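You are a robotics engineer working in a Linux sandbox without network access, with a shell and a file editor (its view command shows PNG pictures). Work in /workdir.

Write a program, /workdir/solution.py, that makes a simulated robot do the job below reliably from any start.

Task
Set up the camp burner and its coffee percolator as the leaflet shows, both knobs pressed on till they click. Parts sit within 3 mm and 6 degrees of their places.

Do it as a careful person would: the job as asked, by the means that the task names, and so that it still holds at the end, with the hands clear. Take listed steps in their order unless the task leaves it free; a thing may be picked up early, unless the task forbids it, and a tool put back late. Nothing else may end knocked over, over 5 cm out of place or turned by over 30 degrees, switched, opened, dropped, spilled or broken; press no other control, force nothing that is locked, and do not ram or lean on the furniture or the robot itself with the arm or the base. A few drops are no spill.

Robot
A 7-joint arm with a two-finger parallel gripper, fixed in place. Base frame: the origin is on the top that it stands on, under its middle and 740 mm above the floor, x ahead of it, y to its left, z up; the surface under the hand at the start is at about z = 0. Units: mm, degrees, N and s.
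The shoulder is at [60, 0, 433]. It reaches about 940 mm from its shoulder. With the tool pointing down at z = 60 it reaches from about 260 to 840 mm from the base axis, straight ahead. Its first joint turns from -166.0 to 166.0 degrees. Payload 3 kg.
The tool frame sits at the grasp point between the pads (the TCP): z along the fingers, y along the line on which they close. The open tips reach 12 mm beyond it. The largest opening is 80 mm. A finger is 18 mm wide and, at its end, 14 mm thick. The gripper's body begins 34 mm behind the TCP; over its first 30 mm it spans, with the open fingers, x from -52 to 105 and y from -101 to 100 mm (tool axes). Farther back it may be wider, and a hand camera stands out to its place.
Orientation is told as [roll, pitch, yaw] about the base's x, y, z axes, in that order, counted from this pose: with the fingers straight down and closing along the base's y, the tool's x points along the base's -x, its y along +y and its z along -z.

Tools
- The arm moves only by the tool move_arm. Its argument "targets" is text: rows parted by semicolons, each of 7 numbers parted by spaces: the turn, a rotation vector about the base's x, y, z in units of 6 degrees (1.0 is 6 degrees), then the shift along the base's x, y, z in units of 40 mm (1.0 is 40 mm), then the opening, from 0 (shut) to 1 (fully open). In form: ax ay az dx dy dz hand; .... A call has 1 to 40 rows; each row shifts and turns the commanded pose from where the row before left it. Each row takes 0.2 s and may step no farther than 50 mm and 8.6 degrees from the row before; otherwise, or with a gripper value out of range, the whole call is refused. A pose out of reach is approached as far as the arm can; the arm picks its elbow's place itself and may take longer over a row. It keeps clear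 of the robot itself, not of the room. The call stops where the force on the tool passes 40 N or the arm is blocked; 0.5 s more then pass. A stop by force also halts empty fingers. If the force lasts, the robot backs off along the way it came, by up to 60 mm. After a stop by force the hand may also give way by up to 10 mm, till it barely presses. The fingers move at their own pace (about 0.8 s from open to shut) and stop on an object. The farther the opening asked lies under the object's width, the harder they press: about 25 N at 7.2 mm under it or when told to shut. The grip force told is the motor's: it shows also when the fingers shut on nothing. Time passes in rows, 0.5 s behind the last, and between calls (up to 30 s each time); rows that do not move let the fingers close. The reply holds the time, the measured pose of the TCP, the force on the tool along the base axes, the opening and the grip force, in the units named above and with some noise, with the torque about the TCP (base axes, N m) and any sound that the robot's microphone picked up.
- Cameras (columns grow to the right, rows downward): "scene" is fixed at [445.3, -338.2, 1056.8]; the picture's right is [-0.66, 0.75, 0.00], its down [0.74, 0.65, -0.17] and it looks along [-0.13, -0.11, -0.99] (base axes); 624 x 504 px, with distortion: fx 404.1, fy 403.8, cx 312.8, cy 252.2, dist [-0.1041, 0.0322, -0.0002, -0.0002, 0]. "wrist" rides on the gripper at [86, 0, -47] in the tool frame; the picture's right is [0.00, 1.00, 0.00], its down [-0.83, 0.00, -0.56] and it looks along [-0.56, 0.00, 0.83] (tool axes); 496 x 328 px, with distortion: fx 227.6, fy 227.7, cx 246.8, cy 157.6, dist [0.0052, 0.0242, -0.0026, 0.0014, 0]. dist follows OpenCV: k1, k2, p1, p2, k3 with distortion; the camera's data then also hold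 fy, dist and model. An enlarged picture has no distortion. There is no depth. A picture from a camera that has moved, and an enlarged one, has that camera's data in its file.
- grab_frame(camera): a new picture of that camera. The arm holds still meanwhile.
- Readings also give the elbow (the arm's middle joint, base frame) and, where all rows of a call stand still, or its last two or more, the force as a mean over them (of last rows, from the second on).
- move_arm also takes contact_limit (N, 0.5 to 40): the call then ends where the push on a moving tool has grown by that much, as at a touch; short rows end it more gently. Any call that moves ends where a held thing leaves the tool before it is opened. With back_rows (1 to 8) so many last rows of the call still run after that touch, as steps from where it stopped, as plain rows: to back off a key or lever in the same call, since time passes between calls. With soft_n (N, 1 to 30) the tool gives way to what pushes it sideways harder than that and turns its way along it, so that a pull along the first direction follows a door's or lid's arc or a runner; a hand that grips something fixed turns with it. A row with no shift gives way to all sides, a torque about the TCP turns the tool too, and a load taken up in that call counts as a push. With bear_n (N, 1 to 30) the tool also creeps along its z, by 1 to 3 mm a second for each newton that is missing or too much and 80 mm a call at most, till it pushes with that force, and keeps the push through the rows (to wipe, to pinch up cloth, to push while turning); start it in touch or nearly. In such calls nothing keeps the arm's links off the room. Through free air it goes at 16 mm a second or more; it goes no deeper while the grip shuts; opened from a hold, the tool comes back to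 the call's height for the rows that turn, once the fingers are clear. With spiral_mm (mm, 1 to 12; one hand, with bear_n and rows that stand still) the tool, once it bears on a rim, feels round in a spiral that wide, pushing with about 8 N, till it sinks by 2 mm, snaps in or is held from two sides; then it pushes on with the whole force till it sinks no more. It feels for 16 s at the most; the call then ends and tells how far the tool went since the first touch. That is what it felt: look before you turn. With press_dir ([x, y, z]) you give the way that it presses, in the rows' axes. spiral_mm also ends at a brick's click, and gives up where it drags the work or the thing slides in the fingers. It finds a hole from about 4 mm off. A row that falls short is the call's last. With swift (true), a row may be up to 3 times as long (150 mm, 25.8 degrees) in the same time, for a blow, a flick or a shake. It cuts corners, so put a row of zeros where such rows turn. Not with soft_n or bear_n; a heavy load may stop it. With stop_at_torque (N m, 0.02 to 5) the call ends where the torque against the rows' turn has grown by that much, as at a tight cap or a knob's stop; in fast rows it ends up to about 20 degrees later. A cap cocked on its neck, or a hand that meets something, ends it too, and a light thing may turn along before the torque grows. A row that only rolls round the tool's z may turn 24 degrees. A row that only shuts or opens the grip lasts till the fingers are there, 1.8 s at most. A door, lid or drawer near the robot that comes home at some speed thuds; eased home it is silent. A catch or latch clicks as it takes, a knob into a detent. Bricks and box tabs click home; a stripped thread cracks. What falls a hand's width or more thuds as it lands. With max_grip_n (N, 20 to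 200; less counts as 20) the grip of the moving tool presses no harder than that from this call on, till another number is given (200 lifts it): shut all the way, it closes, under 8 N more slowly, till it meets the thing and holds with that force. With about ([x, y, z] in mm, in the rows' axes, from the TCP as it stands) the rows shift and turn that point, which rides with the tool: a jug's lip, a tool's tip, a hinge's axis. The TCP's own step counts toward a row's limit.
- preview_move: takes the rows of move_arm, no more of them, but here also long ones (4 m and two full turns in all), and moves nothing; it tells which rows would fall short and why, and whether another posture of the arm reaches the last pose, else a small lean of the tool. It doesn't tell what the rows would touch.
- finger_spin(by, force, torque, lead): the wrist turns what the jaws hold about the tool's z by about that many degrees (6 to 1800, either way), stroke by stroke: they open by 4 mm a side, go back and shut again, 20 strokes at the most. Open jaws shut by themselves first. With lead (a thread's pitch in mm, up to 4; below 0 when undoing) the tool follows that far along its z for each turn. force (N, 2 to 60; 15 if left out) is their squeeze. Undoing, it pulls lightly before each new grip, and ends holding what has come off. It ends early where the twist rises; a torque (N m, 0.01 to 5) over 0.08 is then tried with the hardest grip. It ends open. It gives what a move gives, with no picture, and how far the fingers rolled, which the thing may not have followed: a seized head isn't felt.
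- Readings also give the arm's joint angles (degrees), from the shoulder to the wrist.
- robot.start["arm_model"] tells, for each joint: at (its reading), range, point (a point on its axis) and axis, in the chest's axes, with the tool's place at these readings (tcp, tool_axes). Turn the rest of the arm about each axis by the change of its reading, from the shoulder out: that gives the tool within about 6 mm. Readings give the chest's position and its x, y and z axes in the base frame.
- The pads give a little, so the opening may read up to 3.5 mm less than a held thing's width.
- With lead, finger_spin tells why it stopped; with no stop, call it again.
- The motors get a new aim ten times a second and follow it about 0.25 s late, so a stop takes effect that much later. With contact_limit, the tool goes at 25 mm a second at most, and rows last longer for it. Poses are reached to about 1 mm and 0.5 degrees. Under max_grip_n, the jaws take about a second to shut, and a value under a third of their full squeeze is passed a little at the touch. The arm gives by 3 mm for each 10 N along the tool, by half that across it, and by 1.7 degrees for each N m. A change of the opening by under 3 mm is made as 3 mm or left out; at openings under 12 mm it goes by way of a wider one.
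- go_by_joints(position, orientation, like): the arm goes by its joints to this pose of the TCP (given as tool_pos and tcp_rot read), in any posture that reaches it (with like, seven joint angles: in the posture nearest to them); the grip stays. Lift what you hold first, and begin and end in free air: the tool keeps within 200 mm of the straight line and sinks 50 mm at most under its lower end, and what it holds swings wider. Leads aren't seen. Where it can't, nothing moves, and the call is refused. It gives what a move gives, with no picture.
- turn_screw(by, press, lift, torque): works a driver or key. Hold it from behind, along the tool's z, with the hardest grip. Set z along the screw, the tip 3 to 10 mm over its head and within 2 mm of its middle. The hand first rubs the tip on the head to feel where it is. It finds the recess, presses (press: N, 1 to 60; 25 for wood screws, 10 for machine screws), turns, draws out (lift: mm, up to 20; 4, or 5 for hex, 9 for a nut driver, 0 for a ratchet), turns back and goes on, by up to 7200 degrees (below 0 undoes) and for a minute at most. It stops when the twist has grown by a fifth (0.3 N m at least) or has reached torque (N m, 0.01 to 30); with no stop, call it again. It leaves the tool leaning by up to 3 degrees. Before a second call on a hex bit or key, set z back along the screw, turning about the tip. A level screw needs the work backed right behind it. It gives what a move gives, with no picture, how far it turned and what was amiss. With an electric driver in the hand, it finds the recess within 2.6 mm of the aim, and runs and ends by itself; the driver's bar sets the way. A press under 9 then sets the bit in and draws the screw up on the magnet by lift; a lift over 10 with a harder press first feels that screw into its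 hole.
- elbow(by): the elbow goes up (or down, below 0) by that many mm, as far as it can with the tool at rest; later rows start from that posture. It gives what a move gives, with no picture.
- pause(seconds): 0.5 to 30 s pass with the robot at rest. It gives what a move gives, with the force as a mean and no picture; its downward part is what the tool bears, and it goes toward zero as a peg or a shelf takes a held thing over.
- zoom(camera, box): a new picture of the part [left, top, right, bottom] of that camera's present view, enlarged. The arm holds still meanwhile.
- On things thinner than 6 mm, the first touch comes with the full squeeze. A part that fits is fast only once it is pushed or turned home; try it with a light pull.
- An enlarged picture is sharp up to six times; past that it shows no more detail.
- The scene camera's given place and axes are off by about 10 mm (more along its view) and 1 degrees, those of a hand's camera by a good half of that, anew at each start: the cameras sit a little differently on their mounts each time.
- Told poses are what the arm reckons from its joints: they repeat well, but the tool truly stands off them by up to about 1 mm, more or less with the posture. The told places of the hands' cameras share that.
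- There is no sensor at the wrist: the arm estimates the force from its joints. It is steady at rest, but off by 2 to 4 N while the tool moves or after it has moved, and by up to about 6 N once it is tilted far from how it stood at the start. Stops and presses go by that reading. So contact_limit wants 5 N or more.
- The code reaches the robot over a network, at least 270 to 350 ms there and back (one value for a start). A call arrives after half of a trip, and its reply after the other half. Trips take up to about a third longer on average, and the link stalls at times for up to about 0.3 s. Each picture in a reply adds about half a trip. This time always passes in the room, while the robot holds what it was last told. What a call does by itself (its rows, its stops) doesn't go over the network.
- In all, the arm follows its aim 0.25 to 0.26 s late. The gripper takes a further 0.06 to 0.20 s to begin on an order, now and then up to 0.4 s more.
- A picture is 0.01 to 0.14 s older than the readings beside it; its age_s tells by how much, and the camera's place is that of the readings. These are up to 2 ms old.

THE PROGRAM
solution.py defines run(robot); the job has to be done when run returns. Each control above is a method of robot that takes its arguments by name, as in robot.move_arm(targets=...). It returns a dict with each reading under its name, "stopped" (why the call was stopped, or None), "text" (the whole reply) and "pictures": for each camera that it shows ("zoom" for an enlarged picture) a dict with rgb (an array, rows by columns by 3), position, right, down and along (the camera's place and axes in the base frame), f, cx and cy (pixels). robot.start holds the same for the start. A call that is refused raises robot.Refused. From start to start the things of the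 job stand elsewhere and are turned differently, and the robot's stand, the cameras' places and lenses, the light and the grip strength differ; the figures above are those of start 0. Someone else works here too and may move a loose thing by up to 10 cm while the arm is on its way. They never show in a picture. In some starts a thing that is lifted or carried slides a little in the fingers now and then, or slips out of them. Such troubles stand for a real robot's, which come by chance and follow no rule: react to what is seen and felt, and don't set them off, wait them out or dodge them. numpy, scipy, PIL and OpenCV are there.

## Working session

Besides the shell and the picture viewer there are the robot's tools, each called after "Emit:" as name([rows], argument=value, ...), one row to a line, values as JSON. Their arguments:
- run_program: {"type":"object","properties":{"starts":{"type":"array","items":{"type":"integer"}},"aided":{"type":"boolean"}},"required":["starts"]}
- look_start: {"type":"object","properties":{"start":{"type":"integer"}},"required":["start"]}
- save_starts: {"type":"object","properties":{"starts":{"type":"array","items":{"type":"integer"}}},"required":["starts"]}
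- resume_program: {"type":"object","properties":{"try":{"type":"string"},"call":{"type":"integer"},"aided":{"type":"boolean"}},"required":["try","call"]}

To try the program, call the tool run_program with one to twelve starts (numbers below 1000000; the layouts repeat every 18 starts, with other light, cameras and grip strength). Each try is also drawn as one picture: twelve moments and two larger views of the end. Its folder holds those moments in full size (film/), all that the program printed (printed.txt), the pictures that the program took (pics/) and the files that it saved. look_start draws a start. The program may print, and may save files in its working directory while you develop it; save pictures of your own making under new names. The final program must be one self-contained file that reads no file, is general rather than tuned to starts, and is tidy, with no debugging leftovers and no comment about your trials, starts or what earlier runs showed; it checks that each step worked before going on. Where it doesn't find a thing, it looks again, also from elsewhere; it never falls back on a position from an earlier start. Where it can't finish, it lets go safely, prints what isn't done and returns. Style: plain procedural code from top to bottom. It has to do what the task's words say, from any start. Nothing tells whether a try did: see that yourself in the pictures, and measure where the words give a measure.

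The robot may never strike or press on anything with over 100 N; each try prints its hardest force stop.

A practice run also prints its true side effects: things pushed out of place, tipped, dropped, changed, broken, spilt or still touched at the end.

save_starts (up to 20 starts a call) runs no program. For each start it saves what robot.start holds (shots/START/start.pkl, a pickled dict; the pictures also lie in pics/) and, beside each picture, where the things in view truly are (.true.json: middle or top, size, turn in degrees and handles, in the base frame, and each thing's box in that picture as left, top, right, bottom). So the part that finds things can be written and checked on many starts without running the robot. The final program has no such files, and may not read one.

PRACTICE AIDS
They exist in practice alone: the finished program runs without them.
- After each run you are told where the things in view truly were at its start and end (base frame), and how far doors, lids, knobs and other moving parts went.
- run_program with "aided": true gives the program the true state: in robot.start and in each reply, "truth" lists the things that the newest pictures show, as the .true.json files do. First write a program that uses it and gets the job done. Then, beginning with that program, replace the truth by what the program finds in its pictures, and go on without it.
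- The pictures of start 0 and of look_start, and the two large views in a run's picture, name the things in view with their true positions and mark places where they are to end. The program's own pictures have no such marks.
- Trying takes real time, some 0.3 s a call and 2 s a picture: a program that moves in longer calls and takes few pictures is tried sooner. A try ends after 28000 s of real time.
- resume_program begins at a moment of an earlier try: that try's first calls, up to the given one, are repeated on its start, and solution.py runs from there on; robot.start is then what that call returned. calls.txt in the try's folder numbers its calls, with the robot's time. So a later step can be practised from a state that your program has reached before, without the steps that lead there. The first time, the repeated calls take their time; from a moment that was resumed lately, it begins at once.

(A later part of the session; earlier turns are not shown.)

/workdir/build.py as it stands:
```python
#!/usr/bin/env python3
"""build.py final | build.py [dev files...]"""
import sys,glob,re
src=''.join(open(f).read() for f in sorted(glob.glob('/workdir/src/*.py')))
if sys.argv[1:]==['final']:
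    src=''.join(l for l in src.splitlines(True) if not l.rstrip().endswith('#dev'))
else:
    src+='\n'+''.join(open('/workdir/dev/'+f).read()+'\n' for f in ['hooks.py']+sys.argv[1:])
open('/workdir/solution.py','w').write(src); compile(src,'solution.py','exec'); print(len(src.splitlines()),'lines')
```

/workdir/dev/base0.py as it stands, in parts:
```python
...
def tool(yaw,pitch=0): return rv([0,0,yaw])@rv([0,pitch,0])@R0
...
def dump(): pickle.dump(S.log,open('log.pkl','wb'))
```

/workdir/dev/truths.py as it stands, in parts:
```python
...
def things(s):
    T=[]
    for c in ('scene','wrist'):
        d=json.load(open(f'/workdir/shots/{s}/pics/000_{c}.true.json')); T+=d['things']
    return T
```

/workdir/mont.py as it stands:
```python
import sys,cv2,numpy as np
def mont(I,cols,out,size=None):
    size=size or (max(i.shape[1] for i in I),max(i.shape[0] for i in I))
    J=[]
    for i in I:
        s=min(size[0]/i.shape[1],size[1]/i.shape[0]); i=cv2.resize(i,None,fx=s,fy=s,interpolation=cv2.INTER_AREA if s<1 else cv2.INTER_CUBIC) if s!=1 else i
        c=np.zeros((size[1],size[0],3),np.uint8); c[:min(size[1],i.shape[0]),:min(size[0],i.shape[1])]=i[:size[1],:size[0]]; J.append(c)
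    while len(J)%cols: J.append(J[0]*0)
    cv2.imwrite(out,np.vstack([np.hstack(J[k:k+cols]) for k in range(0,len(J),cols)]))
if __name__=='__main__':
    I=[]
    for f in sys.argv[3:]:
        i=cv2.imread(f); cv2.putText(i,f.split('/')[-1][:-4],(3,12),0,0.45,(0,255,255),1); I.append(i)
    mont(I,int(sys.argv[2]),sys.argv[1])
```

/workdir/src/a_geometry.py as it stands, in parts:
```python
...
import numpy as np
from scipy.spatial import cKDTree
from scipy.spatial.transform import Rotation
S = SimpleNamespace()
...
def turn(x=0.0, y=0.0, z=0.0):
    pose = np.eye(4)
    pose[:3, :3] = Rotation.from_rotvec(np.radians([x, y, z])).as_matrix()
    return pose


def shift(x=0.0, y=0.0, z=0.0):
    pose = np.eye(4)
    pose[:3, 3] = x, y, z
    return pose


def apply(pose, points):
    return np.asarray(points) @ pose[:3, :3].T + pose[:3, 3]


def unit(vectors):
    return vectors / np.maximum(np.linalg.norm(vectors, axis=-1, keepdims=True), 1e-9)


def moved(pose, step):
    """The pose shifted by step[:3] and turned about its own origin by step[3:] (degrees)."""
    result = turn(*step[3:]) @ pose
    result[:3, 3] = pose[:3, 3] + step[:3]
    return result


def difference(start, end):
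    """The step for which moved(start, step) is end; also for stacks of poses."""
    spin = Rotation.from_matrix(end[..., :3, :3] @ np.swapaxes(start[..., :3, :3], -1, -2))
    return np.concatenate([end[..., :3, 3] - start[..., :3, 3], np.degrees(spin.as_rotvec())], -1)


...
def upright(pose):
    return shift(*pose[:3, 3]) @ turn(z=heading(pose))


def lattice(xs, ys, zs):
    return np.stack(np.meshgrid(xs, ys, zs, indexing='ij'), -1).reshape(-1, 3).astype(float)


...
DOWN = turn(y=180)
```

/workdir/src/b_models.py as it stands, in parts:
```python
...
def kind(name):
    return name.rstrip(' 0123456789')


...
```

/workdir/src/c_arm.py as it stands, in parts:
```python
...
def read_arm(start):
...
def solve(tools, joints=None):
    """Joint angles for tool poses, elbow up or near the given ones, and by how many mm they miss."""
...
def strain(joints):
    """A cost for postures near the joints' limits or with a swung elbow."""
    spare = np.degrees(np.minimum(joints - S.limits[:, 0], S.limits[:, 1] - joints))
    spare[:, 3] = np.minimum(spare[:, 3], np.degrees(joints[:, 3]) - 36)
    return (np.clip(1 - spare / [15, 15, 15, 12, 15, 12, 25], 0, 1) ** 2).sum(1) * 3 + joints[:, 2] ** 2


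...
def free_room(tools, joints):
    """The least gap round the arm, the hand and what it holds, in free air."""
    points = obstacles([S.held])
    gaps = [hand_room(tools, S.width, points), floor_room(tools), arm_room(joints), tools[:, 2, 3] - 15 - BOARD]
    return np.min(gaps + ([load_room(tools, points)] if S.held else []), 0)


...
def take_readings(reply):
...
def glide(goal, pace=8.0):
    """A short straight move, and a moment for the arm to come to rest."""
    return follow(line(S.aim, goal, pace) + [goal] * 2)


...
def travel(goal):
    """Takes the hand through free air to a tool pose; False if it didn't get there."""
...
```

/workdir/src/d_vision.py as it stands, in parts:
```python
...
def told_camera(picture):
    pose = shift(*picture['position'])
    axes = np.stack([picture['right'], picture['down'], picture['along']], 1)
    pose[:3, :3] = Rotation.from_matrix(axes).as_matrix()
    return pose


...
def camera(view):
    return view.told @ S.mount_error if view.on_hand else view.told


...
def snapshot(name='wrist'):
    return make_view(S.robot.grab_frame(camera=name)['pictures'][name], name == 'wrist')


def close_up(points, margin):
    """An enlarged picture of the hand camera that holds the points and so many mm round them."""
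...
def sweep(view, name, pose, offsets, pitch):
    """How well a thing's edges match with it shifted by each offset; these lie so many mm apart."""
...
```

```bash
cd /workdir; cat > src/e_find.py <<'E'


# ---------------------------------------------------------------- looking round

def choose(tools, costs):
    """The given tool poses that the arm can take in free air, the cheapest first."""
    joints, miss = solve(tools)
    tools, joints, costs = tools[miss < 0.5], joints[miss < 0.5], costs[miss < 0.5]
    if not len(tools):
        return tools
    room = free_room(tools, joints)
    costs = costs + strain(joints) + 0.15 * np.linalg.norm(joints - S.joints, axis=1) + 10 / np.maximum(room, 1)
    return tools[[index for index in np.argsort(costs) if room[index] > 12]]


def look_at(target, span, toward=(0, 0, -1), side=None):
    """Points the hand camera at a place from so far, along a direction and with its picture's right to a side."""
    tools = np.array([turn(z=yaw) @ DOWN @ turn(y=pitch) for yaw in range(0, 360, 15) for pitch in (34, 22, 10, -2)])
    cameras = tools @ S.mount
    tools[:, :3, 3] = target - span * cameras[:, :3, 2] - cameras[:, :3, 3]
    costs = 4 * np.linalg.norm(cameras[:, :3, 2] - unit(np.array(toward, float)), axis=1)
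    if side is not None:
        costs += 2 * np.linalg.norm(cameras[:, :3, 0] - side, axis=1)
    return any(travel(tool) for tool in choose(tools, costs)[:3])


def calibrate(views):
    """Finds how the hand camera sits on its mount, and the burner's pose, from views of the burner."""
    slack = np.diag(np.square([0.3, 0.3, 0.3, 0.1, 0.1, 0.1]))
    for reach in (24, 6, 0, 0):
        burner, sightings = S.things['burner'], []
        for view in views:
            steps = np.arange(-reach, reach + 1, 1.5)
            offsets = lattice(steps, steps, steps[::3]) @ camera(view)[:3, :3].T
            start = shift(*offsets[sweep(view, 'burner', burner, offsets, 1.5).argmax()]) @ burner
            pose, quality, information = fit(view, 'burner', start, [9, 9, 9, 0.7, 0.7, 4], 2 if reach else 1)
            note('calibration view', reach, round(quality, 2), difference(burner, pose).round(2))  #dev
            if quality > 0.3:
                weight = np.linalg.inv(np.linalg.inv(information + 1e-6 * np.eye(6)) + slack)
                sightings.append((camera(view), pose, np.linalg.cholesky(weight).T))
        if len(sightings) < 3:
            return False

        def misfit(x):
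            stands, mount = moved(burner, x[:6]), moved(np.eye(4), x[6:])
            errors = [weight @ difference(eye @ np.linalg.inv(eye @ mount) @ stands, pose)
                      for eye, pose, weight in sightings]
            return np.concatenate(errors + [stands[2, [0, 1, 3]] / [0.003, 0.003, 1], x[6:] / [15, 15, 15, 1, 1, 1]])

        x = least_squares(misfit, np.zeros(12), loss='soft_l1').x
        S.things['burner'] = upright(moved(burner, x[:6]))
        S.mount_error = S.mount_error @ moved(np.eye(4), x[6:])
    note('mount', difference(np.eye(4), S.mount_error).round(2), 'misfit', np.abs(misfit(x)).max().round(1))  #dev
    return np.median(np.abs(misfit(x))) < 1.5


def start_up(robot):
    S.robot, S.things, S.held, S.grip, S.clicked = robot, {}, None, None, False
    S.aim, S.opening = shift(z=-1e4), 80.0
    read_arm(robot.start)
    take_readings(robot.start)
    S.mount = np.linalg.inv(S.tool) @ told_camera(robot.start['pictures']['wrist'])
    S.mount_error = np.eye(4)
E
sed -i 's/^from scipy.spatial import cKDTree/from scipy.optimize import least_squares\nfrom scipy.spatial import cKDTree/' src/a_geometry.py
cat > dev/hooks.py <<'E'

import pickle,time as _time
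np.set_printoptions(suppress=True,linewidth=200)
S.count=0; S.truth={}; S.now=0; S.records=[]; S.logfile=None; S.t0=_time.time()
NAMES={'camp burner':'burner','pot support':'support','coffee pot':'pot','coffee basket':'basket','pot lid':'lid','percolator leaflet':'leaflet'}
def note(*a):
    if S.logfile: print('%6.1f %4.0f p%d'%(S.now,_time.time()-S.t0,S.count),*a,file=S.logfile,flush=True)
def true_pose(t):
    n=NAMES.get(t['name'],t['name']); h=t['size'][2]
    T=shift(*t['centre'])@turn(z=t['yaw'])@shift(z=-h/2)
    return T@{'burner':shift(y=18),'pot':shift(x=-10.6),'support':shift(x=7.5),'leaflet':shift(y=-96)}.get(n,np.eye(4))
def learn(truth):
    for t in truth or []:
        n=NAMES.get(t['name'],t['name'])
        if n=='support':
            old=[k for k in S.truth if kind(k)==n and np.linalg.norm(np.subtract(S.truth[k]['centre'],t['centre']))<15]
            n=old[0] if old else 'support %d'%(1+sum(kind(k)==n for k in S.truth))
        if t.get('size'): S.truth[n]=t
class Spy:
    def __init__(s,robot):
        s.r=robot; s.start=robot.start; s.Refused=robot.Refused; learn(robot.start.get('truth')); S.logfile=open('log.txt','w')
    def __getattr__(s,name):
        def call(**k):
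            r=getattr(s.r,name)(**k); S.now=r.get('time',S.now)
            if r.get('pictures'):
                S.count+=1; learn(r.get('truth'))
                S.records.append(dict(number=S.count,camera=k.get('camera'),truth=r.get('truth'),width=S.width,held=S.held,grip=S.grip,things=dict(S.things),mount=S.mount,mount_error=S.mount_error,tool=S.tool))
            if 'tool_pos' in r and (r['stopped'] or 'sound' in r['text'] or 'hear' in r['text']): note('  <',name,r['tool_pos'],r['ft_force'],r['text'].split(']]')[-1].replace('\n',' ')[:260])
            return r
        return call
def save(): pickle.dump(dict(records=S.records,truth=S.truth,things=S.things,mount_error=S.mount_error),open('log.pkl','wb'))
E
cat > dev/survey1.py <<'E'
def run(robot):
    robot=Spy(robot); start_up(robot)
    scene=told_camera(robot.start['pictures']['scene']); aim=scene[:3,3]-scene[:3,2]*scene[2,3]/scene[2,2]
    glide(shift(z=max(0,390-S.tool[2,3]))@S.tool,20)
    out=unit(aim-S.base); side=np.cross([0,0,1],out)
    print(look_at(aim,460)); wide=[snapshot()]
    B=true_pose(S.truth['burner']); S.things['burner']=B@shift(3,-4,0)@turn(z=2)
    out=unit(B[:3,3]-S.base); side=np.cross([0,0,1],out); views=[]
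    pts=lambda n:apply(S.things[n] if n in S.things else true_pose(S.truth[n]),SKINS[kind(n)])
    for away,sd in ((240,-side),(0,side),(-240,side)):
        P=B[:3,3]+away*out
        if not look_at(P,440,side=sd): print('no station',away); continue
        wide.append(snapshot()); note('station',away,np.degrees(S.joints).round())
        for n in list(S.truth):
            if kind(n) in SHAPES and n not in('leaflet','burner') and np.linalg.norm(true_pose(S.truth[n])[:3,3]-P)<230: close_up(pts(n),25); S.records[-1]['of']=n
        views.append(close_up(pts('burner'),25))
        if away==-240: snapshot('scene')
    for a in (0,90,180,270):
        if look_at(B[:3,3]+[0,0,48],215,side=turn(z=a)[:3,:3]@side): views.append(close_up(pts('burner'),15))
    print(calibrate(views),difference(B,S.things['burner']).round(1),difference(np.eye(4),S.mount_error).round(2))
    save()
E
./build.py survey1.py
```

```text
768 lines
```

Emit:
run_program(starts=[1], aided=true)

```text
start 1: the program ran to its end; ended at 63 s after 39 calls; force stops 0; side effects: none; picture: runs/012_start1/film.png
truly, at the start (base frame, mm): camp burner middle [506.0, 157.0, 24.0], turned 41.0 degrees; burner head middle [484.0, -18.0, 13.0], turned -148.0 degrees; burner cap middle [177.0, 63.0, 16.0], turned 60.0 degrees; pot support middle [437.0, 3.0, 35.0], turned 45.0 degrees; pot support middle [401.0, 39.0, 35.0], turned 45.0 degrees; pot support middle [366.0, 74.0, 35.0], turned 45.0 degrees; coffee pot middle [461.0, 356.0, 66.0], turned 46.0 degrees; pump stem middle [320.0, 163.0, 68.0], turned 155.0 degrees; coffee basket middle [715.0, 416.0, 27.0], turned 38.0 degrees; spreader plate middle [798.0, 362.0, 14.0], turned 114.0 degrees; pot lid middle [664.0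, 234.0, 19.0], turned 111.0 degrees; burner board middle [325.0, 33.0, 12.0], turned 45.0 degrees; yellow cloth middle [203.0, -185.0, 19.0], its own corners [[200.0, -194.0, 1.0], [259.0, -119.0, 6.0], [245.0, -112.0, 23.0], [203.0, -290.0, 1.0]], 29% lying open
truly, at the end (base frame, mm): camp burner middle [506.0, 157.0, 24.0], turned 41.0 degrees; burner head middle [484.0, -18.0, 13.0], turned -148.0 degrees; burner cap middle [177.0, 63.0, 16.0], turned 60.0 degrees; pot support middle [401.0, 39.0, 35.0], turned 45.0 degrees; pot support middle [366.0, 74.0, 35.0], turned 45.0 degrees; coffee pot middle [461.0, 356.0, 66.0], turned 46.0 degrees; pump stem middle [320.0, 163.0, 68.0], turned 155.0 degrees; coffee basket middle [715.0, 416.0, 27.0], turned 38.0 degrees; spreader plate middle [798.0, 362.0, 14.0], turned 114.0 degrees; pot lid middle [664.0, 234.0, 19.0], turned 111.0 degrees; lid knob middle [291.0, -49.0, 21.0], turned 22.0 degrees; burner board middle [325.0, 33.0, 12.0], turned 45.0 degrees; coffee pot board middle [646.0, 356.0, 4.0], turned 38.0 degrees; percolator leaflet middle [236.0, 416.0, 133.0], turned 35.0 degrees
True
True [-0.1  0.1 -0.1  0.   0.   0.5] [ 0.46  2.67  9.68 -0.07  0.38 -0.06]
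```

```bash
cd /workdir; cat runs/012_start1/log.txt | cut -c1-170 | grep -v "view 6"; python3 mont.py tmp/a.png 4 $(ls runs/012_start1/pics/*.png | tail -n +3 | head -24)
```

```text
   2.1    2 p0 travel [586.  78. 373.] 11
   5.1    5 p1 travel [676. 247. 353.] 40
  14.4   13 p2 station 240 [  -4.   18.   23.  121.  -42.   11. -140.]
  14.4   15 p6 travel [536. 182. 353.] 32
  23.9   21 p7 station 0 [ 13.  19.   7. 102.   1.  92.   6.]
  23.9   25 p15 travel [312.  94. 353.] 17
  32.0   29 p16 station -240 [ 12. -21.   6. 151.   4.  84.   1.]
  32.0   35 p25 travel [537. 182. 176.] 20
  41.3   39 p26 travel [483. 213. 176.] 18
  46.2   43 p27 travel [478. 166. 182.] 20
  51.5   47 p28 travel [516. 133. 176.] 44
  62.4   56 p29 calibration view 24 0.89 [-3.14  4.8   8.69  0.12  0.04 -1.5 ]
  62.4   56 p29 calibration view 24 0.6 [-8.85 -4.    9.75 -0.05 -0.02 -0.51]
  62.4   57 p29 calibration view 24 0.9 [-7.1  -3.13  9.07 -0.25  0.04 -1.5 ]
  62.4   57 p29 calibration view 24 0.91 [-7.2  -1.44  9.59 -0.26  0.02 -1.58]
  62.4   57 p29 calibration view 24 0.89 [-2.21 -1.    9.45 -0.03 -0.18 -1.59]
  62.4   57 p29 calibration view 24 0.49 [-0.2   2.99  6.08  0.17 -0.05 -0.13]
  62.4   58 p29 calibration view 24 0.89 [-8.12  2.99  9.29 -0.04  0.11 -1.56]
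  62.4   58 p29 calibration view 0 0.92 [ 0.11 -0.19  0.32 -0.05 -0.05  0.01]
  62.4   58 p29 calibration view 0 0.88 [-0.25 -0.14 -0.21 -0.02  0.04 -0.  ]
  62.4   58 p29 calibration view 0 0.9 [ 0.11 -0.12 -0.19 -0.04  0.06  0.01]
  62.4   58 p29 calibration view 0 0.91 [ 0.08  0.08  0.01 -0.04  0.07  0.  ]
  62.4   58 p29 calibration view 0 0.89 [ 0.08  0.23 -0.13 -0.01 -0.01 -0.01]
  62.4   58 p29 calibration view 0 0.91 [ 0.1  -0.03  0.09 -0.03 -0.02 -0.01]
  62.4   58 p29 calibration view 0 0.89 [-0.03  0.2  -0.21 -0.02 -0.02  0.02]
  62.4   58 p29 calibration view 0 0.92 [ 0.11 -0.19  0.31 -0.05 -0.05  0.01]
  62.4   58 p29 calibration view 0 0.88 [-0.24 -0.13 -0.22 -0.02  0.04 -0.  ]
  62.4   58 p29 calibration view 0 0.9 [ 0.12 -0.12 -0.2  -0.04  0.06  0.01]
  62.4   58 p29 calibration view 0 0.91 [ 0.09  0.08 -0.   -0.04  0.07  0.  ]
  62.4   58 p29 calibration view 0 0.89 [ 0.08  0.23 -0.14 -0.01 -0.01 -0.01]
  62.4   58 p29 calibration view 0 0.91 [ 0.1  -0.03  0.08 -0.03 -0.02 -0.01]
  62.4   58 p29 calibration view 0 0.89 [-0.03  0.2  -0.23 -0.02 -0.02  0.02]
  62.4   58 p29 mount [ 0.46  2.67  9.68 -0.07  0.38 -0.06] misfit 0.7
```

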